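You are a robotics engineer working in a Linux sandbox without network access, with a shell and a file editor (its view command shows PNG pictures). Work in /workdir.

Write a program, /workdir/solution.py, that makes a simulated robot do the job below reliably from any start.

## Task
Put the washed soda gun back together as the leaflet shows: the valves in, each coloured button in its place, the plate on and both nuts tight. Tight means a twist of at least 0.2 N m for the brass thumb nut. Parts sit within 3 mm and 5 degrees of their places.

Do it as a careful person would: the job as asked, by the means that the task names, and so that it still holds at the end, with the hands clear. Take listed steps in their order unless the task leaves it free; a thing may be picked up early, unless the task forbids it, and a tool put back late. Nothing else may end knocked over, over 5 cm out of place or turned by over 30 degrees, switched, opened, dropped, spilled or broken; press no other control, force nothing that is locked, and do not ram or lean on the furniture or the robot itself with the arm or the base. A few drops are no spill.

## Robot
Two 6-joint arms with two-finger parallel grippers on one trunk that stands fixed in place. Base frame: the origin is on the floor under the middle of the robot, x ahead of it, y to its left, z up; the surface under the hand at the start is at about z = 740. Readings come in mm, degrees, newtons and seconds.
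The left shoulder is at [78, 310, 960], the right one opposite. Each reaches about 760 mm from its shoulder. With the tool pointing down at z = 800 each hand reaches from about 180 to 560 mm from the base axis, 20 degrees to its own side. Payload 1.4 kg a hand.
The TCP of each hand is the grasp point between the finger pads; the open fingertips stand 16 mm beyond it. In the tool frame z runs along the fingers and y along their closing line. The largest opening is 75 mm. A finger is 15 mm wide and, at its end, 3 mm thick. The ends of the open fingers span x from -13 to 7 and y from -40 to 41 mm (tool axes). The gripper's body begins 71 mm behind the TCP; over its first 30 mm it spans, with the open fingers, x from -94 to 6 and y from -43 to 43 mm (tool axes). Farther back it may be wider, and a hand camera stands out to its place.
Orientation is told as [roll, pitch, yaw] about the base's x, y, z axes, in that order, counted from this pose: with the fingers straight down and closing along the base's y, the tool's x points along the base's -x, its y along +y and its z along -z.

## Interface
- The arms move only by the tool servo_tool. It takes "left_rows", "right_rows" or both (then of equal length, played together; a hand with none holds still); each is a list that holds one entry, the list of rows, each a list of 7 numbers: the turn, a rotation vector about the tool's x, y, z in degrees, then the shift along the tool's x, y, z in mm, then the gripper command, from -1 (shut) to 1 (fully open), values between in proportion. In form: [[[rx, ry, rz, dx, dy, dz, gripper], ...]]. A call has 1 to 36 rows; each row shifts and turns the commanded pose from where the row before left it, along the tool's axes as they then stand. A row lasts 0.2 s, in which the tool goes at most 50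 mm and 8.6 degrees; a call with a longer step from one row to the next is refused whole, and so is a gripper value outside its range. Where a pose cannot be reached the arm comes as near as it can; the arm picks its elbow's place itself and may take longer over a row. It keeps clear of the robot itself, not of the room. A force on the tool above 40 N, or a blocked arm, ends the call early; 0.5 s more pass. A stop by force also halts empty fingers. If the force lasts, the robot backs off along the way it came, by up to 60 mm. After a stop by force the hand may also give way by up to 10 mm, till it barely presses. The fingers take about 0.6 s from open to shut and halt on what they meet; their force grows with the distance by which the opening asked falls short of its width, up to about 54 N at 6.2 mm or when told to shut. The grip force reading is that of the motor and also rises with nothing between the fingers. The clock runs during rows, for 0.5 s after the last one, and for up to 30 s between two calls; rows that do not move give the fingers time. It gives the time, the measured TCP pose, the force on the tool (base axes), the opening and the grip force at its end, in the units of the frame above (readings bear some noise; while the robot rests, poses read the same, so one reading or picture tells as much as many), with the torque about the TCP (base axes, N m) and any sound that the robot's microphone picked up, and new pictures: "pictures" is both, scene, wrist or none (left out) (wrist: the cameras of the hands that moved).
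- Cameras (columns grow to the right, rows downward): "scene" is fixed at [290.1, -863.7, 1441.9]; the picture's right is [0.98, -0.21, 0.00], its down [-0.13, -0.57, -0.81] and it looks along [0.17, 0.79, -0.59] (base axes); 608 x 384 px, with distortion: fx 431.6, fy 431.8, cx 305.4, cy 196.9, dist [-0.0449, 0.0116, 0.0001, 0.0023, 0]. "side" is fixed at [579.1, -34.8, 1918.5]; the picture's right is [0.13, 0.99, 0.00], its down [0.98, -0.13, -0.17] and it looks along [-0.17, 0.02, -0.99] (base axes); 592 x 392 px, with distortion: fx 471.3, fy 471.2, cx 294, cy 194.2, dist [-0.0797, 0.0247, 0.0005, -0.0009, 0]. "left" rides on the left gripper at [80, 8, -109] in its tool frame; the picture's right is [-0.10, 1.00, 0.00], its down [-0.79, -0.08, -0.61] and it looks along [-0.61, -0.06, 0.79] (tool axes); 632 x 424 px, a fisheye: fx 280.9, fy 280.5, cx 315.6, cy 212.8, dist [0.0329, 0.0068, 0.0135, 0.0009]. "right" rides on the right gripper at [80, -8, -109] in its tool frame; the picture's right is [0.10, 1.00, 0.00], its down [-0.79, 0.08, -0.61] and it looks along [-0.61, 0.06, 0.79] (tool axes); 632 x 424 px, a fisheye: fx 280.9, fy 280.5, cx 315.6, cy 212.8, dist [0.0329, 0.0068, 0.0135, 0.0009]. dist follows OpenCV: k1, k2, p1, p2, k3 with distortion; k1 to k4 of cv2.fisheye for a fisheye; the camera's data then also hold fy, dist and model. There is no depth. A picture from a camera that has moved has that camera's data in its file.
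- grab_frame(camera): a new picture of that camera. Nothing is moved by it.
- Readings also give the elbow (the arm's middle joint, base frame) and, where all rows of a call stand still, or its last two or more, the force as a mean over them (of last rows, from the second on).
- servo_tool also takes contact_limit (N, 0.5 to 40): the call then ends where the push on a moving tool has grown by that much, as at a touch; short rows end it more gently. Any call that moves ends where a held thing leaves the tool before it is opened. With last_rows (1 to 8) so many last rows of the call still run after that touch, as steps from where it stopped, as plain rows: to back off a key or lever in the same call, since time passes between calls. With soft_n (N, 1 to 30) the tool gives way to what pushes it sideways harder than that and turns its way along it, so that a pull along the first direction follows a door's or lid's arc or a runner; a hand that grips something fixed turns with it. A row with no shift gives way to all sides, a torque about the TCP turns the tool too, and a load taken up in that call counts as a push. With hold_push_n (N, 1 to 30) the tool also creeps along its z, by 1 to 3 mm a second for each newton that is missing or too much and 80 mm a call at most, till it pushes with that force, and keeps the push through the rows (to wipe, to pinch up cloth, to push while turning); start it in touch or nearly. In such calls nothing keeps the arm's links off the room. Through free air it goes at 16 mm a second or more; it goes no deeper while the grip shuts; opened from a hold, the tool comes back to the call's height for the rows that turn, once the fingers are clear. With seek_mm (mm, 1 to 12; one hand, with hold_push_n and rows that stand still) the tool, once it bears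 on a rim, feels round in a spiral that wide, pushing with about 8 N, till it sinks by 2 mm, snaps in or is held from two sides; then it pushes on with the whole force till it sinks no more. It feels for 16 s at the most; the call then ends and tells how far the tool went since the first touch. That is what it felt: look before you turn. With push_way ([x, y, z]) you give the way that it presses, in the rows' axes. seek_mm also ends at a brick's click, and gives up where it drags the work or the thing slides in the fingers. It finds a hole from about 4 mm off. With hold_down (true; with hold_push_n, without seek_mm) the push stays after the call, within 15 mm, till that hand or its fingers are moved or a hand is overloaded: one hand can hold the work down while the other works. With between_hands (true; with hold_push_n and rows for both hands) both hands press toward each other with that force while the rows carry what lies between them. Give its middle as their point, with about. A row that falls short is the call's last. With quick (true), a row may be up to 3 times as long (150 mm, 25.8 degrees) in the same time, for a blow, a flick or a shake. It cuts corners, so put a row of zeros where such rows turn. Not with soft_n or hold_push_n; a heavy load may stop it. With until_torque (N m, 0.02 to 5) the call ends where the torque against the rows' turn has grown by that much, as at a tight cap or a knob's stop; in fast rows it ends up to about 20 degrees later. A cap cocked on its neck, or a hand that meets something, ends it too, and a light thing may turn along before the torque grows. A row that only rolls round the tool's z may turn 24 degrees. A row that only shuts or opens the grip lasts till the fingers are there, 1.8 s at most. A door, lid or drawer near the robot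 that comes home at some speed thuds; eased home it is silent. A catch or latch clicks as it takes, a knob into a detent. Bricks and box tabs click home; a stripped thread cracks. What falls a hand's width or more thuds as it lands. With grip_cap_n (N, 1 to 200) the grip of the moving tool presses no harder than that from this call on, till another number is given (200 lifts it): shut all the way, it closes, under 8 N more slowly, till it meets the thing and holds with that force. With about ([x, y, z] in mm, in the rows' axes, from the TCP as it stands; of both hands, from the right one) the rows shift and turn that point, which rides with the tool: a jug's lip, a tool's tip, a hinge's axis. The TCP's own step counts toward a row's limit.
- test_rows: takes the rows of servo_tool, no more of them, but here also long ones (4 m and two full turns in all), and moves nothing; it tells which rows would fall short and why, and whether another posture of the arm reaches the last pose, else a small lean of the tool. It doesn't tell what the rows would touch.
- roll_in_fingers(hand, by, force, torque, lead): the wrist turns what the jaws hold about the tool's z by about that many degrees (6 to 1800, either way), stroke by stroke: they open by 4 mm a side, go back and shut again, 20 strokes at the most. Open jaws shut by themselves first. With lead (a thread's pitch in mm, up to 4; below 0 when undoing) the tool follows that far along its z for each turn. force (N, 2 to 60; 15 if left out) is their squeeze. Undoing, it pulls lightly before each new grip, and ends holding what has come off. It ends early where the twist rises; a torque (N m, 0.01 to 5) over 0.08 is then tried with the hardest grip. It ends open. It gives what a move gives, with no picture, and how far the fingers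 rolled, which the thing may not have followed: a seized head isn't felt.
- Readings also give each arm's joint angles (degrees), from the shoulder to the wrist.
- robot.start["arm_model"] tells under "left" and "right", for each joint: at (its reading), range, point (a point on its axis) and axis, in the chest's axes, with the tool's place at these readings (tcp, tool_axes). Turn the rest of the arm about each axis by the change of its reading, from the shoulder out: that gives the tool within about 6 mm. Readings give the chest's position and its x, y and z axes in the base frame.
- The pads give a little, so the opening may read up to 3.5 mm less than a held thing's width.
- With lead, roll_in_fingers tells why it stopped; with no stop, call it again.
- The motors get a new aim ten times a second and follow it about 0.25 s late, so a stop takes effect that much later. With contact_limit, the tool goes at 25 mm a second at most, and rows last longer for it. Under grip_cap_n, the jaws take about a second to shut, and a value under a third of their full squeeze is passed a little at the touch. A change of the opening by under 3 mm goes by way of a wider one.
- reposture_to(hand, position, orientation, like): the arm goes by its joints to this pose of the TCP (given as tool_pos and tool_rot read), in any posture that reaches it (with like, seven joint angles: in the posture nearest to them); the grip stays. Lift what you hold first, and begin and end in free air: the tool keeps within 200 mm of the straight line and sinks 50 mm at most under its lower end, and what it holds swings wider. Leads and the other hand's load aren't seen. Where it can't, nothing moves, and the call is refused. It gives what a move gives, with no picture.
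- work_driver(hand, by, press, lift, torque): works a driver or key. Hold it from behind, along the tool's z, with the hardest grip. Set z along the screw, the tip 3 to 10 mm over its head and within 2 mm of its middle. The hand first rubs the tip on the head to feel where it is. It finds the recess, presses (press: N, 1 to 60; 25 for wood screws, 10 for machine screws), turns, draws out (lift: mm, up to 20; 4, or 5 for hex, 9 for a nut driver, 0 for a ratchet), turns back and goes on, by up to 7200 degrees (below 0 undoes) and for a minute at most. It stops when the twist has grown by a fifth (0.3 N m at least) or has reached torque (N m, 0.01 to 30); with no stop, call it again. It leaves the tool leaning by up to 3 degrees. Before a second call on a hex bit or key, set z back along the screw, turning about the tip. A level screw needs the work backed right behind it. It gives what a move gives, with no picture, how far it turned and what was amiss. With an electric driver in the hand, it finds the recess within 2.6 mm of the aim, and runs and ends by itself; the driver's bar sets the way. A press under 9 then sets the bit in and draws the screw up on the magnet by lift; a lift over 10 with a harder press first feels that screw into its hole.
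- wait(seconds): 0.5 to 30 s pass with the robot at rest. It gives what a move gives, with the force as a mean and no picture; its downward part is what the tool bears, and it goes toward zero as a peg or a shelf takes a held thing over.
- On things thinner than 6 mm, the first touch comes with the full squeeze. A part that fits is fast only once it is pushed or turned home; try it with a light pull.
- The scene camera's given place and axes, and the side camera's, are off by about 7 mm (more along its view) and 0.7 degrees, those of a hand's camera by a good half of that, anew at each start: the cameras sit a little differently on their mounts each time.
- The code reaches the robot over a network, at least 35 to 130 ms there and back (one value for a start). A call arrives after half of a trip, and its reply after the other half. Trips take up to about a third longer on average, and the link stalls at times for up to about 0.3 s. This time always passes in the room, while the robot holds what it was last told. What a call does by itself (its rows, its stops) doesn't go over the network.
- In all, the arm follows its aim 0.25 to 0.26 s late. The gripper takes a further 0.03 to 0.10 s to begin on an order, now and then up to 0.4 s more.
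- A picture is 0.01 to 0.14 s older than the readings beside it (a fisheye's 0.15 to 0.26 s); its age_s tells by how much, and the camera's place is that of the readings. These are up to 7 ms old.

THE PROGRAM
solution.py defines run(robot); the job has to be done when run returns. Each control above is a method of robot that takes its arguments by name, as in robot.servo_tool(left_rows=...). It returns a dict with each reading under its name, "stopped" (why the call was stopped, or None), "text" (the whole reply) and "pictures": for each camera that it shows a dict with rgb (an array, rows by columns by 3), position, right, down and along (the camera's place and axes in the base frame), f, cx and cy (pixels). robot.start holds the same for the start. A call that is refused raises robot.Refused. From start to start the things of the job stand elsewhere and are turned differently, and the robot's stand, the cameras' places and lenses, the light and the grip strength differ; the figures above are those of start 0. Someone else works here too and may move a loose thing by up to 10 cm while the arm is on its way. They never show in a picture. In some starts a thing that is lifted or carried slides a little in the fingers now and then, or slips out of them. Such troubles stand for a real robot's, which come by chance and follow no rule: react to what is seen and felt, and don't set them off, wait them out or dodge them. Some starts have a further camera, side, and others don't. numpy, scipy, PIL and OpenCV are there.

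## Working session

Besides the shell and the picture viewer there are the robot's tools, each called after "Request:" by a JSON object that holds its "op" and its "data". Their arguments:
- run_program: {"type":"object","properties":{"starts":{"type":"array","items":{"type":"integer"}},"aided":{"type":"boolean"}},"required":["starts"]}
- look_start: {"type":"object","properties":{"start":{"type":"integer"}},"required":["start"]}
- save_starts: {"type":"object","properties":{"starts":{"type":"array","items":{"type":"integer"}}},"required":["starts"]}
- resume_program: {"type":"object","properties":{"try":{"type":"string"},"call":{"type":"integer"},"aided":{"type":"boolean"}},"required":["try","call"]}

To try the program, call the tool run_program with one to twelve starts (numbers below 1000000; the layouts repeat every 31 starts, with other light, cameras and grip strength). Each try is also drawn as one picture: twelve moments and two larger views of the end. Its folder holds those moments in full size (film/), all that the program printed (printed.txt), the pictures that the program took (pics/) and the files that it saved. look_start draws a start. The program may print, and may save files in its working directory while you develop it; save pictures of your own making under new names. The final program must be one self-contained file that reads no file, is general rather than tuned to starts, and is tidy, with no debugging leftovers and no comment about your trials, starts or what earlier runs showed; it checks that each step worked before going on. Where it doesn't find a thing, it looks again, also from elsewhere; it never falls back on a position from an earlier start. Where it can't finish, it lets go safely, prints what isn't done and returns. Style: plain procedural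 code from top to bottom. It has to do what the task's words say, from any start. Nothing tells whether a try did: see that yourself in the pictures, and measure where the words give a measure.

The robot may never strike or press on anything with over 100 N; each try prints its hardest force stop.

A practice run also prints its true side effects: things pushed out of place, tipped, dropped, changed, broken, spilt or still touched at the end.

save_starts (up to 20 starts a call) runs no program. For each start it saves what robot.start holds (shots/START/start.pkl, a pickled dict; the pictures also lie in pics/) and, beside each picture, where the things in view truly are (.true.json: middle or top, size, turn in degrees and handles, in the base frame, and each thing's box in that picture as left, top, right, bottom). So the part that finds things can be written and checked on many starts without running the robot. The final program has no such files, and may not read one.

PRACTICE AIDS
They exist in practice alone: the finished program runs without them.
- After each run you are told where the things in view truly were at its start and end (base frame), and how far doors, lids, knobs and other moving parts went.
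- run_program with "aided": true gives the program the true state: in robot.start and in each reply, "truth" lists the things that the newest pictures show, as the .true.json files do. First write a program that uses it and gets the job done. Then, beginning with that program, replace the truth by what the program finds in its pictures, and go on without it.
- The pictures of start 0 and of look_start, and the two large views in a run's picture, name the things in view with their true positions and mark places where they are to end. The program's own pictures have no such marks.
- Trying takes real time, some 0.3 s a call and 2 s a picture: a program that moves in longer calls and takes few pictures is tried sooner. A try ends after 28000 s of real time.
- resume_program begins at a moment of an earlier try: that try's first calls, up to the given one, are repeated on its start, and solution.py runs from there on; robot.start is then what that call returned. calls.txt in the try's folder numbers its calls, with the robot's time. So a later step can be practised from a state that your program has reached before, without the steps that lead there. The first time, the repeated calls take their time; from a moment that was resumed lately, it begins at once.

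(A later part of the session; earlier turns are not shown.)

```bash
cd /workdir; cat src/a_*.py src/b_*.py
```

```text
"""Puts the soda gun together: valves, coloured buttons, plate and two thumb nuts.

Lengths are in mm, angles in degrees, forces in N. A thing is a dict with its kind, its
place p and its axes R in the base frame; the z axis of a small part runs from foot to top.
"""
from types import SimpleNamespace

import cv2
import numpy as np
from scipy.fft import fft2, ifft2
from scipy.ndimage import grey_dilation
from scipy.optimize import linear_sum_assignment
from scipy.spatial.transform import Rotation

X, Y, Z = np.eye(3)
TABLE, BOARD, GUN_TOP = 740.0, 750.0, 838.0

# The arms: first joint, link lengths, the TCP as seen from the wrist, stiffness in N m per degree.
SHOULDER = {'left': np.array([60.0, 300.0, 960.0]), 'right': np.array([60.0, -300.0, 960.0])}
HANDS = list(SHOULDER)
UPPER_ARM, FOREARM, WRIST, FOREARM_BEND = 264.0, 252.3, 73.9, 13.77
WRIST_TO_TCP = np.array([44.4, 0.0, 166.2])
FINGERS_DOWN = np.diag([-1.0, 1.0, -1.0])
STIFFNESS = np.array([1.4, 1.4, 1.4, 0.175, 0.175, 0.175])
# How far the gears of each joint give under the weight of upper arm, forearm and hand when these are level.
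SAG = np.array([(0, 0.48, 0, 0, 0, 0), (0, 0.31, 0.26, 0, 0, 0), (0, 0.12, 0.1, 0.5, 0, 0)])

# A finger, in slices along the tool's z: z, x of its back edge, y of its inner and outer side. Its front is flat.
FINGER_FRONT = 6.6
FINGER = np.array([(-71, -94, 4, 24), (-50, -72, 3, 24), (-32, -51.5, 2.2, 16.3), (-20, -38.4, 1.6, 11.25),
                   (-12, -31.8, 1.2, 7.9), (-7, -27.7, 0.95, 6.7), (5, -17.2, 0.4, 4.7), (16.5, -3.5, -0.2, 2.7)])

# The gun as the leaflet shows it, x toward the hose. Ports and colours are in the leaflet's order.
PORTS = np.array([(x, y, 0.0) for y in (14, -14) for x in (-28, 0, 28)])
COLOURS = ['blue', 'brown', 'yellow', 'green', 'red', 'orange']
STUDS = np.array([(-58.0, 0, 0), (58.0, 0, 0)])
GUN_SIDE = [(-98, 12), (-95, 17), (-71, 31), (72, 31), (101, 15.5), (127, 15)]
SEATS = ([dict(kind='valve', name='valve %d' % (k + 1), place=port) for k, port in enumerate(PORTS)]
         + [dict(kind='button', name=colour + ' button', place=port, colour=colour) for port, colour in zip(PORTS, COLOURS)]
         + [dict(kind='plate', name='plate', place=0 * X)]
         + [dict(kind='nut', name='nut %d' % (k + 1), place=stud) for k, stud in enumerate(STUDS)])
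RACK_HOLES = np.array([(x, y, 18.0) for y in (35, 85) for x in (-275, -230, -185)])

# Things as upright prisms with round corners: x, y, bottom, top, half length, half width, corner radius.
SOLIDS = {kind: np.array(rows, float) for kind, rows in {
    'valve': [(0, 0, -13.5, 3.5, 4, 4, 4), (0, 0, 3.5, 13.5, 6, 6, 6)],
    'button': [(0, 0, -8.5, -7, 10.5, 10.5, 10.5), (0, 0, -7, 8, 8.45, 8.45, 8.45)],
    'nut': [(0, 0, -11, -0.7, 6.1, 6.1, 6.1), (0, 0, -0.7, 11, 12.6, 12.6, 12.6)],
    'plate': [(0, 0, -2.5, 2.5, 69, 29, 9)],
    'board': [(0, 0, -10, 0, 330, 150, 14), (-230, 60, 0, 18, 62, 42, 6), (-150, -70, 0, 9, 36, 22, 8)],
    'gun': [(0, 0, -27, 0, 98, 31, 30), (110, 0, -27, 0, 46, 15, 4), (25, 0, -87, -82, 123, 45, 1),
            (-50, 0, -82, -12, 8, 37, 1), (110, 0, -82, -8, 8, 22, 1), (-80, 0, -65, -27, 14, 14, 14),
            (-58, 0, 0, 23, 3, 3, 3), (58, 0, 0, 23, 3, 3, 3), (-58, 0, 0, 4, 6, 6, 6), (58, 0, 0, 4, 6, 6, 6)],
    'leaflet': [(0, 0, -40, 0, 210, 149, 1)],
    'wall': [(0, 0, -100, 900, 200, 900, 1)],
    'robot': [(0, 0, -900, -25, 152, 440, 5), (60, 300, -100, 130, 85, 85, 85), (60, -300, -100, 130, 85, 85, 85)],
}.items()}
RADIUS = {'valve': 15, 'button': 14, 'nut': 17, 'plate': 75, 'board': 365, 'gun': 180, 'leaflet': 260, 'wall': 1300, 'robot': 520}

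# Rims that show on the small parts: radius, height, weight.
RIMS = {
    'valve': [(3.0, -13.3, .3), (4.25, -9.3, .8), (4.25, -8.1, .5), (4.25, -2.15, .8), (4.25, -1.15, .5),
              (5.9, 3.5, .7), (5.8, 13.3, 1)],
    'button': [(10.5, -8.4, 1), (10.5, -7, .7), (8.35, 7.8, 1), (6.7, -8.5, 1.3)],
    'nut': [(6.2, -11, 1), (12.5, -0.5, .8), (12.4, 10.9, 1), (3.1, 11, 2), (3.1, -11, 2)],
}

job = SimpleNamespace()


class Trouble(Exception):
    """A step did not go as it should."""


# ---------------------------------------------------------------- geometry

def length(v):
    return np.sqrt((np.asarray(v) ** 2).sum(-1))


def unit(v):
    return v / (length(v)[..., None] + 1e-12)


def turn(v):
    """Rotation matrices of rotation vectors."""
    v = np.array(v, float)
    return Rotation.from_rotvec(v.reshape(-1, 3), degrees=True).as_matrix().reshape(v.shape[:-1] + (3, 3))


def turn_of(R):
    return Rotation.from_matrix(R).as_rotvec(degrees=True)


def about(axis, angle):
    return turn(np.multiply.outer(angle, axis))


def swing(a, b):
    """The shortest rotation that takes direction a to direction b."""
    normal = np.cross(a, b)
    return about(unit(normal + 1e-9 * Y), np.degrees(np.arctan2(length(normal), (a * b).sum(-1))))


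def rotated(R, v):
    return (R @ np.asarray(v)[..., None])[..., 0]


def combinations(*ranges):
    return [values.ravel() for values in np.meshgrid(*ranges, indexing='ij')]


def bearing(v):
    return np.degrees(np.arctan2(v[..., 1], v[..., 0]))


def angle_between(a, b):
    return np.degrees(np.arccos(np.clip((unit(a) * unit(b)).sum(-1), -1, 1)))


def attitude(heading, lean, side=0.0):
    """Tool axes with the fingers leaning from straight down toward the heading."""
    return about(Z, heading) @ about(X, side) @ about(Y, -np.asarray(lean)) @ FINGERS_DOWN


def tool_pose(hand, joints):
    base, shoulder, elbow, flex, side, roll = np.moveaxis(joints, -1, 0)
    R = about(Z, base) @ about(Y, shoulder + elbow + flex - 180) @ about(X, side) @ FINGERS_DOWN @ about(Z, roll)
    slopes = np.radians(np.stack([shoulder, shoulder + elbow - FOREARM_BEND, shoulder + elbow + flex], -1))
    out, up = 20 + np.sin(slopes) @ [UPPER_ARM, FOREARM, WRIST], np.cos(slopes) @ [UPPER_ARM, FOREARM, WRIST]
    wrist = np.stack([out * np.cos(np.radians(base)), out * np.sin(np.radians(base)), up], -1)
    return SHOULDER[hand] + wrist + R @ WRIST_TO_TCP, R


def joints_at(hand, p, R):
    """Joint angles for tool poses, and how far (mm or degrees) they are from the arm's limits."""
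    wrist = p - R @ WRIST_TO_TCP - SHOULDER[hand]
    base = bearing(wrist)
    local = about(Z, -base) @ R
    side = np.degrees(np.arcsin(np.clip(local[..., 1, 2], -1, 1)))
    pitch = np.arctan2(local[..., 0, 2], -local[..., 2, 2])
    roll = np.degrees(np.arctan2(local[..., 1, 0], local[..., 1, 1]))
    out = length(wrist[..., :2]) - 20 - WRIST * np.sin(pitch)
    up = wrist[..., 2] + WRIST * np.cos(pitch)
    span = np.hypot(out, up)
    bend = np.arccos(np.clip((span ** 2 - UPPER_ARM ** 2 - FOREARM ** 2) / (2 * UPPER_ARM * FOREARM), -1, 1))
    shoulder = np.degrees(np.arctan2(out, up) - np.arctan2(FOREARM * np.sin(bend), UPPER_ARM + FOREARM * np.cos(bend)))
    elbow = np.degrees(bend) + FOREARM_BEND
    flex = 180 - np.degrees(pitch) - shoulder - elbow
    room = np.min([UPPER_ARM + FOREARM - span, 118 - shoulder, shoulder + 88, 175 - elbow,
                   88 - abs(flex), 88 - abs(side), 118 - abs(roll)], axis=0)
    return np.stack([base, shoulder, elbow, flex, side, roll], -1), room


def read_joints(reply, hand):
    roll, pitch, yaw = reply[hand + '_tool_rot']
    R = about(Z, yaw) @ about(Y, pitch) @ about(X, roll) @ FINGERS_DOWN
    return joints_at(hand, np.array(reply[hand + '_tool_pos']), R)[0]


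def joint_errors(hand, joints):
    """By how much the joints truly stand beyond what the motors read."""
    return job.offsets[hand] + np.sin(np.radians(np.cumsum(joints[..., 1:4], -1) - [0, FOREARM_BEND, 0])) @ SAG


def new_thing(kind, p, R):
    return dict(kind=kind, p=np.array(p, float), R=R, riders=[])


def place_on(thing, local):
    return thing['p'] + np.asarray(local) @ thing['R'].T


def shift_thing(thing, shift, rotation):
    """Moves a thing, and all that is seated on it, and turns it about its own place."""
    centre = thing['p']
    for one in [thing] + thing['riders']:
        one['p'], one['R'] = centre + shift + rotation @ (one['p'] - centre), rotation @ one['R']


def outside(solids, local):
    """Signed distances of points, given from the middle of each prism, to these prisms."""
    flat = np.abs(local[..., :2]) - solids[:, 4:6] + solids[:, 6:]
    across = length(np.maximum(flat, 0)) + np.minimum(flat.max(-1), 0) - solids[:, 6]
    along = np.abs(local[..., 2]) - (solids[:, 3] - solids[:, 2]) / 2
    return np.hypot(np.maximum(across, 0), np.maximum(along, 0)) + np.minimum(np.maximum(across, along), 0)


def from_solids(thing, points):
    solids = SOLIDS[thing['kind']]
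    middles = np.c_[solids[:, :2], solids[:, 2:4].mean(1)]
    return solids, ((points - thing['p']) @ thing['R'])[..., None, :] - middles


def distance_to(thing, points):
    return outside(*from_solids(thing, points)).min(-1)


def hidden_by(thing, points, eye):
    """Tells for each point whether the thing stands between it and the eye."""
    solids, start = from_solids(thing, points)
    way = ((eye - points) @ thing['R'])[:, None] + 1e-9
    half = np.c_[solids[:, 4:6], (solids[:, 3] - solids[:, 2]) / 2] - 0.3
    middle, span = -start / way, half / np.abs(way)
    enter, leave = np.maximum((middle - span).max(-1), 0), np.minimum((middle + span).min(-1), 1)
    point, solid = crossed = np.nonzero(enter < leave)
    within = enter[crossed] + (leave - enter)[crossed] * np.array([[0.1], [0.5], [0.9]])
    hidden = np.zeros(len(points), bool)
    hidden[point[outside(solids[solid], start[crossed] + within[..., None] * way[point, 0]).min(0) < -0.3]] = True
    if thing['kind'] == 'plate':
        faces = start + (middle[..., 2:] + np.multiply.outer([-1, 1], span[..., 2:])) * way
        hidden &= length((faces - PORTS)[..., :2]).max(0).min(1) > 8
    return hidden


def ground_at(points):
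    """Height of the table, or of the highest known face, under these points."""
    ground = np.full(points.shape[:-1], TABLE)
    for thing in (job.board, job.plate, job.gun):
        solids, local = from_solids(thing, points)
        top = points[..., 2:] - local[..., 2] + (solids[:, 3] - solids[:, 2]) / 2
        under = (outside(solids, local * [1, 1, 0]) < 0) & (top < points[..., 2:])
        ground = np.maximum(ground, (top * under).max(-1))
    return ground


def resting_height(kind, axis):
    """How high the middle of a small part with this axis is over its lowest point."""
    solids = SOLIDS[kind]
    return (solids[:, 4:5] * length(axis[:2]) - solids[:, 2:4] * axis[2]).max()


# ---------------------------------------------------------------- pictures

def new_view(hand, reply):
    picture = reply['pictures'][hand]
    view = dict(hand=hand, joints=read_joints(reply, hand), play=np.zeros(6), width=reply[hand + '_width'],
                rgb=picture['rgb'], focal=np.array([picture['f'], picture['fy']]),
                centre=np.array([picture['cx'], picture['cy']]), lens=np.array(picture['dist']))
    usual = np.median(picture['rgb'][:300:4, 80:-80:4], axis=(0, 1)) + 10
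    view['level'], view['balance'] = usual.mean(), (usual.mean() / usual).astype(np.float32)
    aim(view)
    view['area'] = open_area(view, 7)
    return view


def aim(view):
    """Sets a view's hand and camera by the calibration as it stands."""
    hand = view['hand']
    view['p'], view['R'] = tool_pose(hand, view['joints'] + joint_errors(hand, view['joints']) + view['play'])
    view['eye'], view['axes'] = place_on(view, job.mount[hand]['p']), view['R'] @ job.mount[hand]['R']


def lens_bend(view, angle):
    k, square = view['lens'], angle * angle
    return 1 + square * (k[0] + square * (k[1] + square * (k[2] + square * k[3])))


def project(view, points):
    local = (points - view['eye']) @ view['axes']
    off = np.hypot(local[..., 0], local[..., 1]) + 1e-9
    angle = np.arctan2(off, local[..., 2])
    return local[..., :2] * (angle * lens_bend(view, angle) / off)[..., None] * view['focal'] + view['centre']


def sample(image, pixels):
    flat = np.zeros((-(-pixels[..., 0].size // 1000) * 1000 + 1000, 2), np.float32)
    flat[:pixels[..., 0].size] = pixels.reshape(-1, 2)
    found = cv2.remap(image, flat.reshape(-1, 1000, 2), None, cv2.INTER_LINEAR)
    return found.reshape(len(flat), -1)[:pixels[..., 0].size].reshape(pixels.shape[:-1] + image.shape[2:])


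def smoothed(view, blur=0.6):
    return cv2.GaussianBlur(view['rgb'] * view['balance'], (0, 0), blur)


def finger_corners(width, side):
    z, back, inner, outer = FINGER.T
    return np.vstack([np.c_[x, side * (width / 2 + y), z] for x in (FINGER_FRONT + 0 * z, back) for y in (inner, outer)])


def open_area(view, margin=3):
    """Mask of the pixels that show neither the hand nor the rim of the lens."""
    mask = np.zeros(view['rgb'].shape[:2], np.uint8)
    cv2.circle(mask, tuple(int(c) for c in view['centre']), int(1.1 * view['focal'][0]), 1, -1)
    palm = np.array([(x, y, z) for x in (-94, 8) for y in (-40, 0, 40) for z in (-66, -95)], float)
    for corners in (palm, finger_corners(view['width'], 1), finger_corners(view['width'], -1)):
        for part in (corners[corners[:, 2] >= -20], corners[corners[:, 2] <= -20]):
            if len(part):
                cv2.fillConvexPoly(mask, cv2.convexHull(project(view, place_on(view, part)).round().astype(np.int32)), 0)
    return cv2.erode(mask, np.ones((2 * margin + 1,) * 2, np.uint8), borderValue=0)


def in_sight(view, area, points, things):
    seen = np.ones(len(points), bool) if area is None else sample(area, project(view, points)) > 0
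    sight = unit(points - view['eye'])
    for thing in things:
        middle = thing['p'] - view['eye']
        near = seen & (middle @ middle - np.maximum(sight @ middle, 0) ** 2 < RADIUS[thing['kind']] ** 2)
        if near.any():
            seen[near] = ~hidden_by(thing, points[near], view['eye'])
    return seen


# ---------------------------------------------------------------- the edges that things show
# An edge point is a row: place, direction, weight, shade. Seen from outside, the picture is
# brighter to the left of the direction for shade 1 and darker for -1; 0 leaves it open.

def polyline(corners, step, weight=1.0, shade=0):
    rows = []
    for a, b in zip(corners, corners[1:]):
        a, b = np.array(a, float), np.array(b, float)
        count = max(1, round(length(b - a) / step))
        rows += [np.r_[a + (b - a) * (k + 0.5) / count, unit(b - a), weight, shade] for k in range(count)]
    return np.array(rows)


def rim(middle, radius, step, weight=1.0, shade=0):
    count = max(8, int(2 * np.pi * radius / step))
    angle, zero = np.arange(count) * 2 * np.pi / count, np.zeros(count)
    cos, sin = np.cos(angle), np.sin(angle)
    return np.c_[middle + radius * np.c_[cos, sin, zero], -sin, cos, zero, zero + weight, zero + shade]


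def top_outline(solid, step, weight=1.0, shade=0):
    x, y, _, z, half_x, half_y, radius = solid
    corners = [(x + sx * (half_x - radius) + radius * np.cos(a), y + sy * (half_y - radius) + radius * np.sin(a), z)
               for k, (sx, sy) in enumerate([(1, 1), (-1, 1), (-1, -1), (1, -1)]) for a in (k + np.arange(3) / 2) * np.pi / 2]
    return polyline(corners + corners[:1], step, weight, shade)


def flanks(solid, eye, step, weight):
    """The two sides of a round prism as they are seen from the eye."""
    x, y, bottom, top, radius = solid[:5]
    side = unit(np.array([y - eye[1], eye[0] - x, 0])) * radius
    steep = max(0.2, length(unit(eye - [x, y, top])[:2]))
    heights = np.arange(bottom + 0.7, top - 0.5, step / steep)
    return np.vstack([np.c_[[x, y, 0] + s * side + np.outer(heights, Z), np.tile(np.r_[Z, weight, 0], (len(heights), 1))]
                      for s in (-1, 1)])


def fixed_edges():
    side = [(x, -y, 0) for x, y in GUN_SIDE] + [(x, y, 0) for x, y in GUN_SIDE[::-1]]
    edges = {kind: [rim(z * Z, r, 1.3, weight) for r, z, weight in rims] for kind, rims in RIMS.items()}
    edges['plate'] = ([rim(p + 2.5 * Z, 9.15, 3) for p in PORTS] + [rim(p + 2.5 * Z, 3.5, 2) for p in STUDS]
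                      + [top_outline(SOLIDS['plate'][0], 4, 0.5)])
    edges['board'] = ([top_outline(SOLIDS['board'][0], 8, 0.7, 1), top_outline(SOLIDS['board'][1], 8, 0.3, 1)]
                      + [rim(p, 4.5, 3, 1, -1) for p in RACK_HOLES])
    edges['gun'] = ([rim(p, 4.3, 2, 1, -1) for p in PORTS] + [rim(p, 6.25, 2.5, 1, 1) for p in PORTS]
                    + [polyline(side + side[:1], 5, 0.3, -1)])
    ends = np.vstack([polyline(side + side[:1], 2, 1, -1), top_outline(SOLIDS['gun'][2], 3)])
    edges['gun ends'] = [ends[np.abs(ends[:, 0]) > 90]]
    edges['leaflet'] = [top_outline(SOLIDS['leaflet'][0], 10)]
    return {kind: np.vstack(rows) for kind, rows in edges.items()}


EDGES = fixed_edges()


def edges_of(thing, view):
    """Edge points of a thing and of what is seated on it, in the base frame."""
    kind, eye = thing['kind'], (view['eye'] - thing['p']) @ thing['R']
    if kind == 'fingers':
        rows = []
        for side in (1, -1):
            front, outer, back, _ = finger_corners(view['width'], side).reshape(4, -1, 3)
            rows.append(polyline([*outer[3:], front[-1]], 1.5, 1, -side))
            if view['width'] > 30:
                rows.append(polyline([front[-1], *back[:2:-1]], 1.5, 0.5, -side))
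        rows = np.vstack(rows)
        rows[:, :3] -= job.mount[view['hand']]['p']
    else:
        round_ones = SOLIDS[kind] if kind in RIMS else SOLIDS[kind][6:8] if kind == 'gun' else []
        rows = np.vstack([EDGES[kind]] + [flanks(solid, eye, 1.3, 1.3) for solid in round_ones if solid[3] - solid[2] > 3])
    rows = np.c_[place_on(thing, rows[:, :3]), rows[:, 3:6] @ thing['R'].T, rows[:, 6:]]
    return np.vstack([rows] + [edges_of(rider, view) for rider in thing['riders']])


def in_picture(view, rows):
    """Pixels of edge points, and their normals, which point to the left of the edge."""
    pixels = project(view, rows[..., :3])
    along = unit(project(view, rows[..., :3] + 0.05 * rows[..., 3:6]) - pixels)
    return pixels, np.stack([along[..., 1], -along[..., 0]], -1)


def tint_of(kind, coarse):
    """The mix of colours in which a thing's shaded edges stand out; from afar the board is told by its blue alone."""
    return np.array([0.58] * 3 if kind != 'board' else [-1, 0, 1] if coarse else [-0.6, 0.2, 0.8], np.float32)


def nearest_edges(image, pixels, normals, shade, tint, reach):
    """How far along its normal each point is from an edge of the picture, and how clear that edge is."""
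    steps = np.arange(-np.ceil(reach) - 2, np.ceil(reach) + 3)
    along = normals[:, ::-1] * [1, -1]
    strip = sample(image, pixels[:, None] + steps[:, None] * normals[:, None] + np.multiply.outer([-1, 0, 1], along)[:, :, None])
    slope = (strip[:, :, 2:] - strip[:, :, :-2]).mean(0) / 2
    askew = length(strip[2, :, 1:-1] - strip[0, :, 1:-1]) / 2
    strength = np.where(shade[:, None] == 0, length(slope), np.maximum(shade[:, None] * (slope @ tint), 0))
    clear = (strength ** 2 / (strength ** 2 + 2 * askew ** 2 + 20))[:, 1:-1]
    before, here, after = strength[:, :-2], strength[:, 1:-1], strength[:, 2:]
    offset = steps[2:-2] + np.clip(0.5 * (before - after) / np.minimum(before - 2 * here + after, -1e-6), -0.5, 0.5)
    merit = (here >= before) * (here >= after) * clear * here ** 0.3 * np.exp(-0.7 * (offset / reach) ** 2)
    best = np.arange(len(pixels)), merit.argmax(1)
    return offset[best], clear[best] * (merit[best] > 0)


def camera_motion(view):
    """How the camera shifts and turns for one degree of each joint."""
    columns = []
    for step in np.eye(6) * 0.01:
        moved = dict(view, play=view['play'] + step)
        aim(moved)
        columns.append(np.r_[moved['eye'] - view['eye'], turn_of(moved['axes'] @ view['axes'].T)] / 0.01)
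    return np.array(columns).T


def adjust(views, things, doubts, reaches, others=(), calibrate=False, axes=np.eye(3)):
    """Moves things till their edges lie on those of the pictures; returns for each the share that does.

    doubts tells how far each thing may be off, as three shifts along and three turns about the axes.
    With calibrate, the arms' joint offsets and each view's joint play are found along with them.
    """
    doubt, moved = list(np.broadcast_to(doubts, (len(things), 6))), [np.zeros(6)] * len(things)
    hands = sorted({view['hand'] for view in views})
    if calibrate:
        doubt += [[0.5, 1, 1, 2, 1.5, 2]] * len(hands) + [[0.12, 0.15, 0.15, 0.2, 0.2, 0.2]] * len(views)
        moved += [job.offsets[hand] for hand in hands] + [view['play'] for view in views]
    stiff, moved = np.ravel(doubt) ** -2.0, np.ravel(moved)
    blockers = [one for thing in [*things, *others] for one in [thing] + thing['riders'] if one['kind'] in SOLIDS]
    sights = []
    for i, view in enumerate(views):
        area = open_area(view, 2) if blockers else np.ones(view['rgb'].shape[:2], np.uint8)
        for k, thing in enumerate(things):
            rows = edges_of(thing, view)
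            rows = rows[in_sight(view, area, rows[:, :3], blockers)]
            rows[:, 6] *= np.minimum(1, 170 / length(rows[:, :3] - view['eye']))
            if len(rows):
                sights.append((i, k, (rows[:, :3] - thing['p']) @ thing['R'], rows[:, 3:6] @ thing['R'], rows[:, 6:]))
    motions = [camera_motion(view) for view in views] if calibrate else None
    for reach in reaches:
        normal_matrix, pull = np.diag(stiff), -stiff * moved
        matched, offered, shown = np.zeros(len(things)), np.zeros(len(things)), None
        for i, k, local, way, rest in sights:
            view, thing = views[i], things[k]
            if shown != i:
                shown, image = i, smoothed(view, max(0.6, reach / 10))
            points = place_on(thing, local)
            pixels, normals = in_picture(view, np.c_[points, way @ thing['R'].T])
            miss, clear = nearest_edges(image, pixels, normals, rest[:, 1], tint_of(thing['kind'], reach > 8), reach)
            slope = ((project(view, points + 0.01 * np.eye(3)[:, None]) - pixels) * normals).sum(-1).T / 0.01
            jacobian, blocks = np.c_[slope @ axes, np.radians(np.cross(points - thing['p'], slope)) @ axes], [k]
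            if calibrate:
                by_joint = -np.c_[slope, np.radians(np.cross(points - view['eye'], slope))] @ motions[i]
                jacobian = np.c_[jacobian, by_joint, by_joint]
                blocks += [len(things) + hands.index(view['hand']), len(things) + len(hands) + i]
            weight = rest[:, 0] * clear / (1 + (miss / (0.4 * reach)) ** 2) / max(1.2, 0.8 * reach) ** 2
            index = np.ravel(6 * np.array(blocks)[:, None] + np.arange(6))
            normal_matrix[np.ix_(index, index)] += jacobian.T @ (jacobian * weight[:, None])
            pull[index] += jacobian.T @ (weight * miss)
            matched[k] += rest[:, 0] @ (clear * np.exp(-0.5 * miss ** 2))
            offered[k] += rest[:, 0].sum()
        step = np.linalg.solve(normal_matrix, pull)
        moved = moved + step
        for thing, change in zip(things, step.reshape(-1, 6)):
            shift_thing(thing, axes @ change[:3], turn(axes @ change[3:]))
        if calibrate:
            found = moved.reshape(-1, 6)[len(things):]
            job.offsets.update(zip(hands, found))
            for view, play in zip(views, found[len(hands):]):
                view['play'] = play
                aim(view)
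    return matched / (offered + 3)


def find_mount(hand, views):
    """Corrects the camera's place on the hand by where its pictures show the fingers."""
    mount = job.mount[hand]
    fingers = new_thing('fingers', mount['p'], np.eye(3))
    adjust([dict(view, eye=mount['p'], axes=mount['R']) for view in views], [fingers],
           [4, 4, 4, 0.3, 0.3, 0.3], (20, 14, 9, 6, 4, 3, 2, 1.5, 1.5))
    job.mount[hand] = dict(p=mount['p'] + (mount['p'] - fingers['p']) @ fingers['R'], R=fingers['R'].T @ mount['R'])
    for view in views:
        aim(view)


def locate(kind, views, height, cell):
    """Searches the whole table for a flat thing whose top is at this height; it may come out end for end."""
    xs, ys = [start + cell * np.arange(cv2.getOptimalDFTSize(int(span / cell))) for start, span in ((80, 760), (-560, 1120))]
    grid = np.stack([*np.meshgrid(xs, ys), np.full((len(ys), len(xs)), height)], -1)
    rows = EDGES[kind]
    power = 1 if rows[:, 7].any() else 2
    field, count = 0, 0.3
    for view in views:
        pixels = project(view, grid)
        weight = cv2.erode(sample(open_area(view), pixels), np.ones((5, 5), np.uint8))
        weight = weight * np.minimum(1, 300 / length(grid - view['eye'])) ** 2
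        plan = cv2.GaussianBlur(sample(smoothed(view, cell / 3) @ tint_of(kind, True), pixels), (0, 0), 0.8)
        slope = cv2.Sobel(plan, -1, 1, 0) + 1j * cv2.Sobel(plan, -1, 0, 1)
        field, count = field + weight * (slope / np.sqrt(np.abs(slope) ** 2 + 40 ** 2)) ** power, count + weight
    spectrum = fft2((field / count).astype(np.complex64))
    best = -np.inf, None
    for yaw in np.arange(-180, 0, 1.2 * cell if kind != 'board' else 2):
        R = about(Z, yaw)
        column, row = np.rint(rows[:, :3] @ R.T / cell)[:, :2].astype(int).T
        left = 1j * (rows[:, 3:6] @ R.T @ [1, 1j, 0])
        pattern = np.zeros(spectrum.shape, np.complex64)
        np.add.at(pattern, (row, column), (left * rows[:, 7] if power == 1 else left ** 2) * rows[:, 6])
        scores = ifft2(spectrum * fft2(pattern).conj()).real
        if scores.max() > best[0]:
            best = scores.max(), new_thing(kind, grid.reshape(-1, 3)[scores.argmax()] - SOLIDS[kind][0, 3] * Z, R)
    return best[1]


def find_board(hand, views):
    """Finds the board together with the arm's joint offsets, trying several guesses of the wrist's."""
    best = 0, None
    for flex, side in ((0, 0), (4, 0), (-4, 0), (0, 4), (0, -4), (7, 0), (-7, 0)):
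        job.offsets[hand] = np.array([0.0, 0, 0, flex, side, 0])
        for view in views:
            view['play'] = np.zeros(6)
            aim(view)
        board = locate('board', views, BOARD, 8)
        adjust(views, [board], [30, 30, 0.1, 0.05, 0.05, 8], (30, 25, 20, 14, 10), calibrate=True)
        share = adjust(views, [board], [30, 30, 0.1, 0.05, 0.05, 8], (7, 5, 4, 3, 2), calibrate=True)[0]
        if share > best[0]:
            best = share, board, job.offsets[hand], [view['play'] for view in views]
        if share > 0.55:
            break
    share, board, job.offsets[hand], plays = best
    for view, play in zip(views, plays):
        view['play'] = play
        aim(view)
    return board, share
```

```bash
cd /workdir; cat src/c_*.py src/d_*.py
```

```text
# ---------------------------------------------------------------- finding the small parts

NEEDED = {'valve': 6, 'button': 6, 'nut': 2}
LYING_TILT = {'valve': 84, 'button': 96, 'nut': 90}
# Heights on a valve that are bright, black, bright, black and bright: it wears two O-rings.
VALVE_BANDS = [-11.5, -8.7, -5.2, -1.6, 1.5]
SURE, FAINT = 0.5, 0.27


def find_leaflet(views):
    """Fits the leaflet, which stands behind the board's right half and leans back."""
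    guesses = [new_thing('leaflet', place_on(job.board, [x, 270, 120]), job.board['R'] @ about(X, 61)) for x in (265, 310, 355, 400)]
    shares = [adjust(views, [one], [40, 40, 2, 2, 2, 8], (28, 20, 12, 7, 4, 2.5), [job.gun])[0] for one in guesses]
    return guesses[int(np.argmax(shares))]


def study(view):
    """Adds to a view the maps by which small parts are told: edge directions, corners, colour and dark lines."""
    rgb = smoothed(view)
    image = np.sqrt(rgb + 10) * 16
    slope = cv2.Scharr(image, -1, 1, 0) / 32 + 1j * cv2.Scharr(image, -1, 0, 1) / 32
    direction, energy = (slope ** 2).sum(2), (np.abs(slope) ** 2).sum(2)
    maps = np.dstack([direction.real, direction.imag, energy]).astype(np.float32)
    wide = cv2.GaussianBlur(maps, (0, 0), 3.5)
    corner = np.log1p(np.maximum(0.47 * wide[..., 2] - length(wide[..., :2]) / 2, 0) / 6)
    vivid = np.clip((1 - (rgb.min(2) + 12) / (rgb.max(2) + 12) - 0.25) / 0.2, 0, 1)
    grey = view['rgb'].mean(2, np.float32) + 25
    dark = np.clip(2.5 - 2.5 * grey / cv2.morphologyEx(grey, cv2.MORPH_CLOSE, np.ones((5, 5), np.uint8)), 0, 1)
    area = open_area(view)[..., None]
    direction = np.dstack([maps[..., :2] / (maps[..., 2:] + 30) * area, area])
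    return dict(view, area=view['area'].copy(), direction=direction, corner=corner, vivid=vivid, dark=dark)


def blot_out(views, thing):
    """Takes a thing that is known out of studied views, so that it cannot pass for another."""
    for view in views:
        outline = cv2.convexHull(project(view, edges_of(thing, view)[:, :3]).clip(-999, 1999).round().astype(np.int32))
        for name, margin in (('direction', 2), ('area', 5)):
            cv2.fillConvexPoly(view[name], outline, 0)
            cv2.polylines(view[name], [outline], True, 0, 2 * margin + 1)


def part_at(kind, spot, axis, ground):
    return new_thing(kind, [spot[0], spot[1], ground + resting_height(kind, axis)], swing(Z, axis))


def axes_at(tilt, step):
    return about(Z, np.arange(0, 360, step)) @ about(Y, tilt) @ Z


def tilt_of(part):
    return angle_between(part['R'][:, 2], Z)


def inner_points(part):
    """Points inside a part, wide enough apart to tell the colour of most of its picture."""
    return place_on(part, [(0.5 * solid[4] * x, 0.5 * solid[4] * y, z) for solid in SOLIDS[part['kind']]
                           for z in np.arange(solid[2] + 2.5, solid[3] - 2, 3.5) for x, y in ((1, 0), (0, 1), (-1, 0), (0, -1))])


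def likeness(view, part, shifts, others):
    """How well a view shows the part at each of these shifts from its place, and what share of it is in sight.

    Edges of one direction alone count for little, for any straight line has those.
    """
    rows = edges_of(part, view)
    rows = rows[~hidden_by(part, rows[:, :3], view['eye'])]
    weights = rows[:, 6] / rows[:, 6].sum() * in_sight(view, None, rows[:, :3], others)
    pixels, normals = in_picture(view, rows)
    moves = (project(view, part['p'] + shifts) - project(view, part['p']))[..., None, :]
    wanted = np.c_[normals[:, 0] ** 2 - normals[:, 1] ** 2, 2 * normals[:, 0] * normals[:, 1]]
    found = sample(view['direction'], pixels + moves)
    agreement, seen = (found[..., 0] * wanted[:, 0] + found[..., 1] * wanted[:, 1]) * weights, found[..., 2] @ weights
    score = agreement.sum(-1) - 0.6 * length(agreement @ (wanted - weights @ wanted / (weights.sum() + 1e-6)))
    vivid = sample(view['vivid'], project(view, inner_points(part)) + moves).mean(-1)
    if part['kind'] != 'valve':
        return score - 0.3 * seen * (1 - vivid), seen
    front = bearing((view['eye'] - part['p']) @ part['R'])
    arcs = place_on(part, 4.25 * about(Z, front + np.arange(-40, 41, 20)) @ X + np.multiply.outer(VALVE_BANDS, Z)[:, None])
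    low, ring, between, upper, high = np.moveaxis(sample(view['dark'], project(view, arcs) + moves[..., None, :]).mean(-1), -1, 0)
    return score + seen * (0.25 * np.maximum(ring + upper - between - np.maximum(low, high), 0) - 0.3 * vivid), seen


def best_match(views, guesses, span, step, others=(), plane=(X, Y)):
    """The best of these guesses, shifted in the plane to where it scores highest; several views may differ a little."""
    steps = np.arange(-span, span + 0.01, step)
    shifts, best = np.stack(np.meshgrid(steps, steps), -1) @ plane, None
    slack = np.arange(-round(3 / step), round(3 / step) + 1) * step
    for part in guesses:
        total, count = 0, 0.05
        for view in views:
            score, seen = likeness(view, part, shifts, others)
            if len(views) > 1:
                score = grey_dilation(score, structure=-0.008 * np.add.outer(slack ** 2, slack ** 2))
            near = min(1, 200 / length(part['p'] - view['eye'])) ** 3
            total, count = total + near * score, count + near * (0.75 * seen + 0.25)
        scores = total / count
        if not best or scores.max() > best['score']:
            best = dict(part, p=part['p'] + shifts.reshape(-1, 3)[scores.argmax()], score=scores.max())
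    return best


def polish(views, part, others):
    """Fits a part that rests on something closely to the first view, and scores it anew in all."""
    part = best_match(views[:1], [part], 3, 0.75, others)
    loose = 0.2 if abs(tilt_of(part) - 90) > 85 else 4
    adjust(views[:1], [part], [2.5, 2.5, 0.4 + loose / 8, loose / 2, loose / 2, 10], (2.5, 2, 1.5), others)
    return dict(part, score=best_match(views, [part], 1.5 * len(views), 0.75, others)['score'])


def could_rest(part):
    """Tells whether a part in this pose would stand or lie on something, or lean between two things."""
    points = place_on(part, EDGES[part['kind']][:, :3])
    gaps = np.array([points[:, 2].min() - TABLE] + [distance_to(thing, points).min() for thing in (job.board, job.plate, job.gun)])
    steady = np.abs(tilt_of(part) - np.array([0, 180, LYING_TILT[part['kind']], 64 * (part['kind'] == 'nut')])).min() < 12
    return gaps.min() > -4 and (gaps < 3).sum() >= (1 if steady else 2)


def identify(views, spot, toppled):
    """The small part that explains the pictures of this spot best, either on end or, if asked, toppled as well."""
    others = [thing for thing in (job.board, job.gun, job.plate) if distance_to(thing, spot + 3 * Z) < 90]
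    grounds = np.unique(ground_at(spot + 16 * np.vstack([axes_at(90, 90), Z])).round())
    found = [best_match(views, [part_at(kind, spot, axis, ground)], 13.5, 1.5, others)
             for kind in NEEDED for axis in (Z, -Z)[:1 + (kind != 'valve')] for ground in grounds]
    if toppled:
        vivid = np.mean([sample(cv2.blur(view['vivid'], (7, 7)), project(view, spot[None] - 3 * Z)) for view in views])
        for kind in ['valve'] * bool(vivid < 0.6) + ['button', 'nut'] * bool(vivid > 0.15):
            rings = [(axes_at(LYING_TILT[kind], 15), ground) for ground in grounds]
            rings += [(axes_at(tilt, 30), grounds[0]) for tilt in (35, 62, 120) if len(grounds) > 1 or kind == 'nut']
            found += [best_match(views, [part_at(kind, spot, axis, ground) for axis in axes], 12, 1.5, others) for axes, ground in rings]
    found = [polish(views, part, others) for part in sorted(found, key=lambda part: -part['score'])[:4] if part['score'] > FAINT / 2]
    for part in found:
        part['score'] -= 0.03 * (tilt_of(part) > 10) + 0.2 * (not could_rest(part)) + 0.05 * (distance_to(job.gun, part['p']) < 16)
    return max(found, key=lambda part: part['score'], default=None)


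def sight_weights(view, points):
    """How well a view shows each of these points: 0 if hidden, 1 from close by."""
    seen = in_sight(view, view['area'], points, [job.gun, job.leaflet])
    return seen * np.minimum(1, 200 / length(points - view['eye'])) ** 2


def clearest(views, point):
    """Up to three views that show a point well, from sides as different as may be."""
    weights = np.array([sight_weights(view, point + [Z, -7 * Z]).mean() for view in views])
    sights, chosen = np.array([point - view['eye'] for view in views]), []
    while len(chosen) < 3 and weights.max() > 0.15:
        chosen.append(weights.argmax())
        weights = weights * (1 - 0.6 * np.exp(-(angle_between(sights, sights[chosen[-1]]) / 25) ** 2))
        weights[chosen] = 0
    return [views[k] for k in chosen]


def table_grid(cell, ceiling=30):
    """Points 10 mm over the table and all on it that is under the ceiling, as far round the board as a part may get."""
    xs, ys = np.meshgrid(np.arange(-480, 480, cell), np.arange(-200, 330, cell))
    points = place_on(job.board, np.stack([xs, ys, 0 * xs + ceiling], -1))
    points[..., 2] = ground_at(points) + 10
    return points


def may_hold_part(points):
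    """Rules out the gun, the plate, the leaflet, the rack and what is beyond the table's edge."""
    local = (points - job.board['p']) @ job.board['R']
    rack = (np.abs(local[..., :2] - SOLIDS['board'][1, :2]) < SOLIDS['board'][1, 4:6] - 2).all(-1)
    apart = np.min([distance_to(thing, points) for thing in (job.plate, job.gun, job.leaflet)], axis=0)
    return ~rack & (local[..., 1] > -197) & (apart > 5)


def likely_spots(views, centre, radius, ceiling=30):
    """Places round a centre where all studied views that see them show something small, the clearest first."""
    grid = table_grid(3.0, ceiling)
    coarse, total, count = grid[::2, ::2], 0, 0.15
    for view in views:
        weight = cv2.resize(sight_weights(view, coarse.reshape(-1, 3)).reshape(coarse.shape[:2]), grid.shape[1::-1])
        total, count = total + weight * sample(view['corner'], project(view, grid)), count + weight
    vote = (total / count * may_hold_part(grid) * (length((grid - centre)[..., :2]) < radius)).astype(np.float32)
    peaks = (vote == cv2.dilate(vote, np.ones((5, 5), np.uint8))) & (vote > 1.3) & (grid[..., 2] > BOARD + ceiling - 50)
    return list(grid[peaks][np.argsort(-vote[peaks])][:40])


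def colour_of(views, part):
    """A button's colour, as logarithms: red over green, green over blue, and brightness against the table."""
    found = []
    for view in views:
        rgb = sample(view['rgb'], project(view, inner_points(part))) * view['balance'] + 8
        rgb = np.log(np.median(rgb[np.argsort(rgb.min(1) / rgb.max(1))[:len(rgb) * 2 // 3]], axis=0))
        found.append([rgb[0] - rgb[1], rgb[1] - rgb[2], rgb.max() - np.log(view['level'])])
    return np.median(found, axis=0)


def lacking():
    known = [part['kind'] for part in job.loose + job.gun['riders']]
    return [kind for kind, count in NEEDED.items() if known.count(kind) < count]


def gather(views, centre, radius, least, ceiling=30):
    """Adds to the loose parts those that these views show round a place; returns the spots that stay unexplained."""
    views, spots = [study(view) for view in views], []
    for thing in job.loose + job.gun['riders']:
        blot_out(views, thing)
    for toppled, enough in ((False, SURE), (True, least)):
        found, spots = [], likely_spots(views, centre, radius, ceiling) if lacking() else []
        for spot in spots:
            seen_from = clearest(views, spot)
            part = seen_from and all(distance_to(part, spot) > 5 for part in job.loose) and identify(seen_from, spot, toppled)
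            part and trace('spot', toppled, spot.round(), len(seen_from), part['kind'], part['p'].round(), round(tilt_of(part)), part['score'])  #DEV
            if part and part['score'] > enough:
                found.append((dict(part, hue=colour_of(seen_from, part)), seen_from))
        for part, seen_from in sorted(found, key=lambda pair: -pair[0]['score']):
            if (part['kind'] in lacking() and all(length(part['p'] - one['p']) > 12 for one in job.loose + job.gun['riders'])
                    and best_match(seen_from, [part], 3, 0.75, [job.board, job.gun])['score'] > enough - 0.03):
                trace('FOUND', part['kind'], part['p'], 'tilt', tilt_of(part), bearing(part['R'][:, 2]), part['score'], part['hue'])  #DEV
                job.loose.append(part)
                blot_out(views, part)
    return [spot for spot in spots if all(distance_to(part, spot) > 10 for part in job.loose)]


# ---------------------------------------------------------------- moving the arms

# Friction holds each joint this far behind its command; a small swing to one side first makes that repeatable.
PLAY = np.array([0.2, 0.6, 0.45, 0.35, 0.25, 0.3])
UNSTICK = np.array([0.9, -2.5, -1.2, 1.2, 1.5, 1.5])
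PARKED = {'left': np.array([20.0, 5, 90, 82, 0, 0]), 'right': np.array([-25.0, 5, 90, 82, 0, 0])}
ROBOT = new_thing('robot', 900 * Z, np.eye(3))
RISE = 30.0


def hand_balls(hand, width):
    """The hand as balls in its tool frame: middle, radius and the margin that each should keep."""
    heights = np.array([16.5, 11, 5, -2, -10, -20, -32, -46, -60])
    back, inner, outer = [np.interp(heights, FINGER[:, 0], FINGER[:, k]) for k in (1, 2, 3)]
    balls = [(x, side * (width / 2 + y), z, 0, 1.5 + 0.3 * (16.5 - z))
             for z, far, *ys in zip(heights, back, inner, outer) for side in (1, -1)
             for x in np.linspace(far, FINGER_FRONT, 3) for y in (ys if z > 0 else ys[1:])]
    balls += [(x, y, -86, 15, 22) for x in (-79, -43, -7) for y in (-32, 0, 32)]
    balls += [(-44, 0, z, 36, 22) for z in (-125, -166, -240)]
    return np.array(balls + [(40, 0, -112, 16, 22), (86, 8 if hand == 'left' else -8, -117, 24, 22)])


def obstacles(without=()):
    things = [ROBOT, job.wall, job.board, job.leaflet, job.gun, *job.gun['riders'], *job.loose]
    return [thing for thing in things if not any(thing is one for one in without)]


def crowding(balls, p, R, things, floor=TABLE):
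    """How hemmed in the hand is at these poses: 0 in the open, 1 where it touches."""
    points = p[:, None] + balls[:, :3] @ R.swapaxes(1, 2)
    gaps = points[..., 2] - floor
    for thing in things:
        near = length(points - thing['p']) < RADIUS[thing['kind']] + balls[:, 3:].sum(1)
        wary = 4 * any(thing is part for part in job.loose)
        gaps[near] = np.minimum(gaps[near], distance_to(thing, points[near]) - wary)
    return np.maximum(1 - (gaps - balls[:, 3]) / balls[:, 4], 0).max(1)


def joints_of(hand):
    joints = read_joints(job.reply, hand)
    return joints + joint_errors(hand, joints)


def commanded(hand):
    return job.command[hand] + joint_errors(hand, job.command[hand])


def joints_for(hand, p, R, force=None, at=(0, 0, 0)):
    """Joint angles for a pose; with a force, those at which the soft joints exert it there at a point of the tool."""
    joints = joints_at(hand, p, R)[0]
    if force is None:
        return joints
    nearby, axes = tool_pose(hand, joints + 0.1 * np.eye(6))
    levers = (nearby + axes @ at - p - R @ at) / np.radians(0.1) / 1000
    return joints + levers @ force / STIFFNESS


def rows_through(hand, corners):
    steps = [corners[0]]
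    for a, b in zip(corners, corners[1:]):
        p, R = tool_pose(hand, np.linspace(a, b, 11))
        pace = max(length(np.diff(p, axis=0)).max() / 40, length(turn_of(R[:-1].swapaxes(1, 2) @ R[1:])).max() / 8)
        steps += list(np.linspace(a, b, int(10 * pace) + 2)[1:])
    p, R = tool_pose(hand, np.array(steps))
    back = R[:-1].swapaxes(1, 2)
    return np.c_[turn_of(back @ R[1:]), rotated(back, np.diff(p, axis=0)), np.full(len(back), job.width[hand] / 37.5 - 1)]


def follow(hand, path, width=None, picture=False, **limits):
    """Takes the arm through these joint angles; returns a view from where it ends if asked to."""
    job.hand, job.width[hand] = hand, job.width[hand] if width is None else float(np.clip(width, 0, 75))
    path = np.vstack([*path, *path[-1:] * picture])
    corners = np.vstack([job.command[hand], path - joint_errors(hand, path - joint_errors(hand, path))])
    rows = rows_through(hand, corners).tolist()
    for first in range(0, len(rows), 36):
        pictures = 'wrist' if picture and first + 36 >= len(rows) else 'none'
        try:
            job.reply = job.robot.servo_tool(**{hand + '_rows': [rows[first:first + 36]]}, pictures=pictures, **limits)
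            stopped = job.reply['stopped'] or next((key for key in job.reply if 'out of reach' in key), None)
        except job.robot.Refused as refusal:
            stopped = str(refusal)
        said(hand, path[-1], len(rows), stopped)  #DEV
        if stopped:
            job.command[hand], job.lag[hand] = read_joints(job.reply, hand), np.zeros(3)
            raise Trouble(stopped)
    job.command[hand] = corners[-1]
    return new_view(hand, job.reply) if picture else None


def pose_of(hand):
    return dict(zip('pR', tool_pose(hand, joints_of(hand))))


def set_opening(hand, width):
    follow(hand, [commanded(hand)] * 2, width)


def route(hand, goal):
    """The way to these joint angles that keeps best clear of everything, the load included."""
    balls = hand_balls(hand, job.width[hand])
    if job.held:
        ends = SOLIDS[job.held['kind']][:, 4].max() * np.array([-X, 0 * X, X])
        balls = np.vstack([balls, np.c_[place_on(job.grip, ends), [[30 if job.held is job.plate else 15, 0]] * 3]])
    balls[:, 4] = 35
    things, start, best = obstacles(), commanded(hand), (np.inf, None)
    higher = [[end - [0, rise, 0, 0, 0, 0] for rise in (0, 8, 18)] + [np.r_[end[0], PARKED[hand][1:4], end[4:]]]
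              for end in (start, goal)]

    def cost(a, b):
        steps = np.linspace(a, b, int(np.abs(b - a)[:3].max() / 1.5 + np.abs(b - a)[3:].max() / 6) + 2)
        p, R = tool_pose(hand, steps)
        return (0.02 + crowding(balls, p, R, things, BOARD + 25) ** 4)[1:].sum()

    for first in higher[0]:
        for second in higher[1]:
            total = cost(start, first) + cost(second, goal)
            total += cost(first, second) if total < best[0] else 0
            best = (total, [first, second, goal]) if total < best[0] else best
    return best[1]


def park(hand):
    if np.abs(commanded(hand) - PARKED[hand]).max() > 8:
        follow(hand, route(hand, PARKED[hand]))


def travel(hand, p, R, width=None):
    """Brings the hand to a pose in free air, with the other one out of its way; returns the view from there."""
    park(HANDS[1 - HANDS.index(hand)])
    return follow(hand, route(hand, joints_for(hand, p, R)), width, picture=True)


def line(hand, a, b, R, step, force=None, at=(0, 0, 0)):
    return [joints_for(hand, p, R, force, at) for p in np.linspace(a, b, int(length(b - a) / step) + 2)[1:]]


def descent(hand, p, R, rise=RISE):
    """A way down to a pose on which each joint ends by moving the same way every time, and so lags alike."""
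    p = p + job.lag[hand]
    path = np.array([joints_for(hand, p + rise * Z, R)] + line(hand, p + rise * Z, p, R, 7.6))
    path[:, 1] -= np.linspace(1, 0, len(path)) * max(0, path[0, 1] - path[-1, 1] + 2.5)
    return list(np.vstack([path[0], [path[0] + UNSTICK] * 2, path[0], path]) - np.sign(UNSTICK) * PLAY)


def learn_lag(hand, miss):
    job.lag[hand] = np.clip(job.lag[hand] + 0.35 * np.clip(miss, -4, 4), -6, 6)


def lower(hand, p, R, leeway=1.5, rise=RISE):
    """Comes down to a pose in free air, anew till the arm is within the leeway of its height."""
    for _ in range(4):
        follow(hand, descent(hand, p, R, rise))
        miss = p - pose_of(hand)['p']
        trace('lower miss', miss, 'had', job.lag[hand])  #DEV
        learn_lag(hand, miss)
        if abs(miss[2]) < leeway and length(miss[:2]) < leeway + 1:
            break


def look(hand):
    """Eases the joints, so that none is about to slip, and takes a picture."""
    return follow(hand, [joints_of(hand)], picture=True)


def lift(hand, height, picture=True):
    """Goes straight up, or by the shoulder alone where the arm cannot; returns the view from there."""
    path = [joints_of(hand)]
    p, R = tool_pose(hand, path[0])
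    for rise in np.linspace(0, height, int(height / 8) + 2)[1:]:
        joints, room = joints_at(hand, p + rise * Z, R)
        path.append(joints if room > 6 else path[-1] - [0, 1.2, 0, 0, 0, 0])
    return follow(hand, [joints + 1.5 * PLAY * np.clip(path[-1] - path[0], -1, 1) for joints in path[1:]], picture=picture)


def look_at(point, distance, earlier=()):
    """Takes a picture of a point from about this far, and from another side than the earlier ones."""
    best = np.inf, None
    heading, lean, up, far = combinations(np.arange(-120, 121, 20), (-15, 5, 25, 45), (0, 18), distance * np.array([1, 1.25, 1.6]))
    R = attitude(heading, lean)
    sight = rotated(R, about(Y, up - 18) @ Z)
    eyes = point - far[:, None] * sight
    cost = 2 * far / distance + ((angle_between(sight, -Z) - 38) / 30) ** 2 + up / 90
    cost += 9 * np.any([hidden_by(thing, eyes, point + offset) for thing in (job.gun, job.leaflet)
                        for offset in (-6 * Z, 12 * X, -12 * X, 12 * Y, -12 * Y)], axis=0)
    for view in earlier:
        cost += 1.5 * np.exp(-(angle_between(sight, point - view['eye']) / 25) ** 2)
    for hand in HANDS:
        p = eyes - R @ job.mount[hand]['p']
        joints, room = joints_at(hand, p, R)
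        total = np.where(room > 8, cost + np.abs(joints - commanded(hand)).max(1) / 150, np.inf)
        balls = hand_balls(hand, 8)
        balls[:, 4] = 30
        total[room > 8] += 30 * crowding(balls, p[room > 8], R[room > 8], obstacles(), BOARD + 15) ** 2
        best = (total.min(), (hand, p[total.argmin()], R[total.argmin()])) if total.min() < best[0] else best
    return travel(*best[1], 8) if best[0] < 22 else None
```

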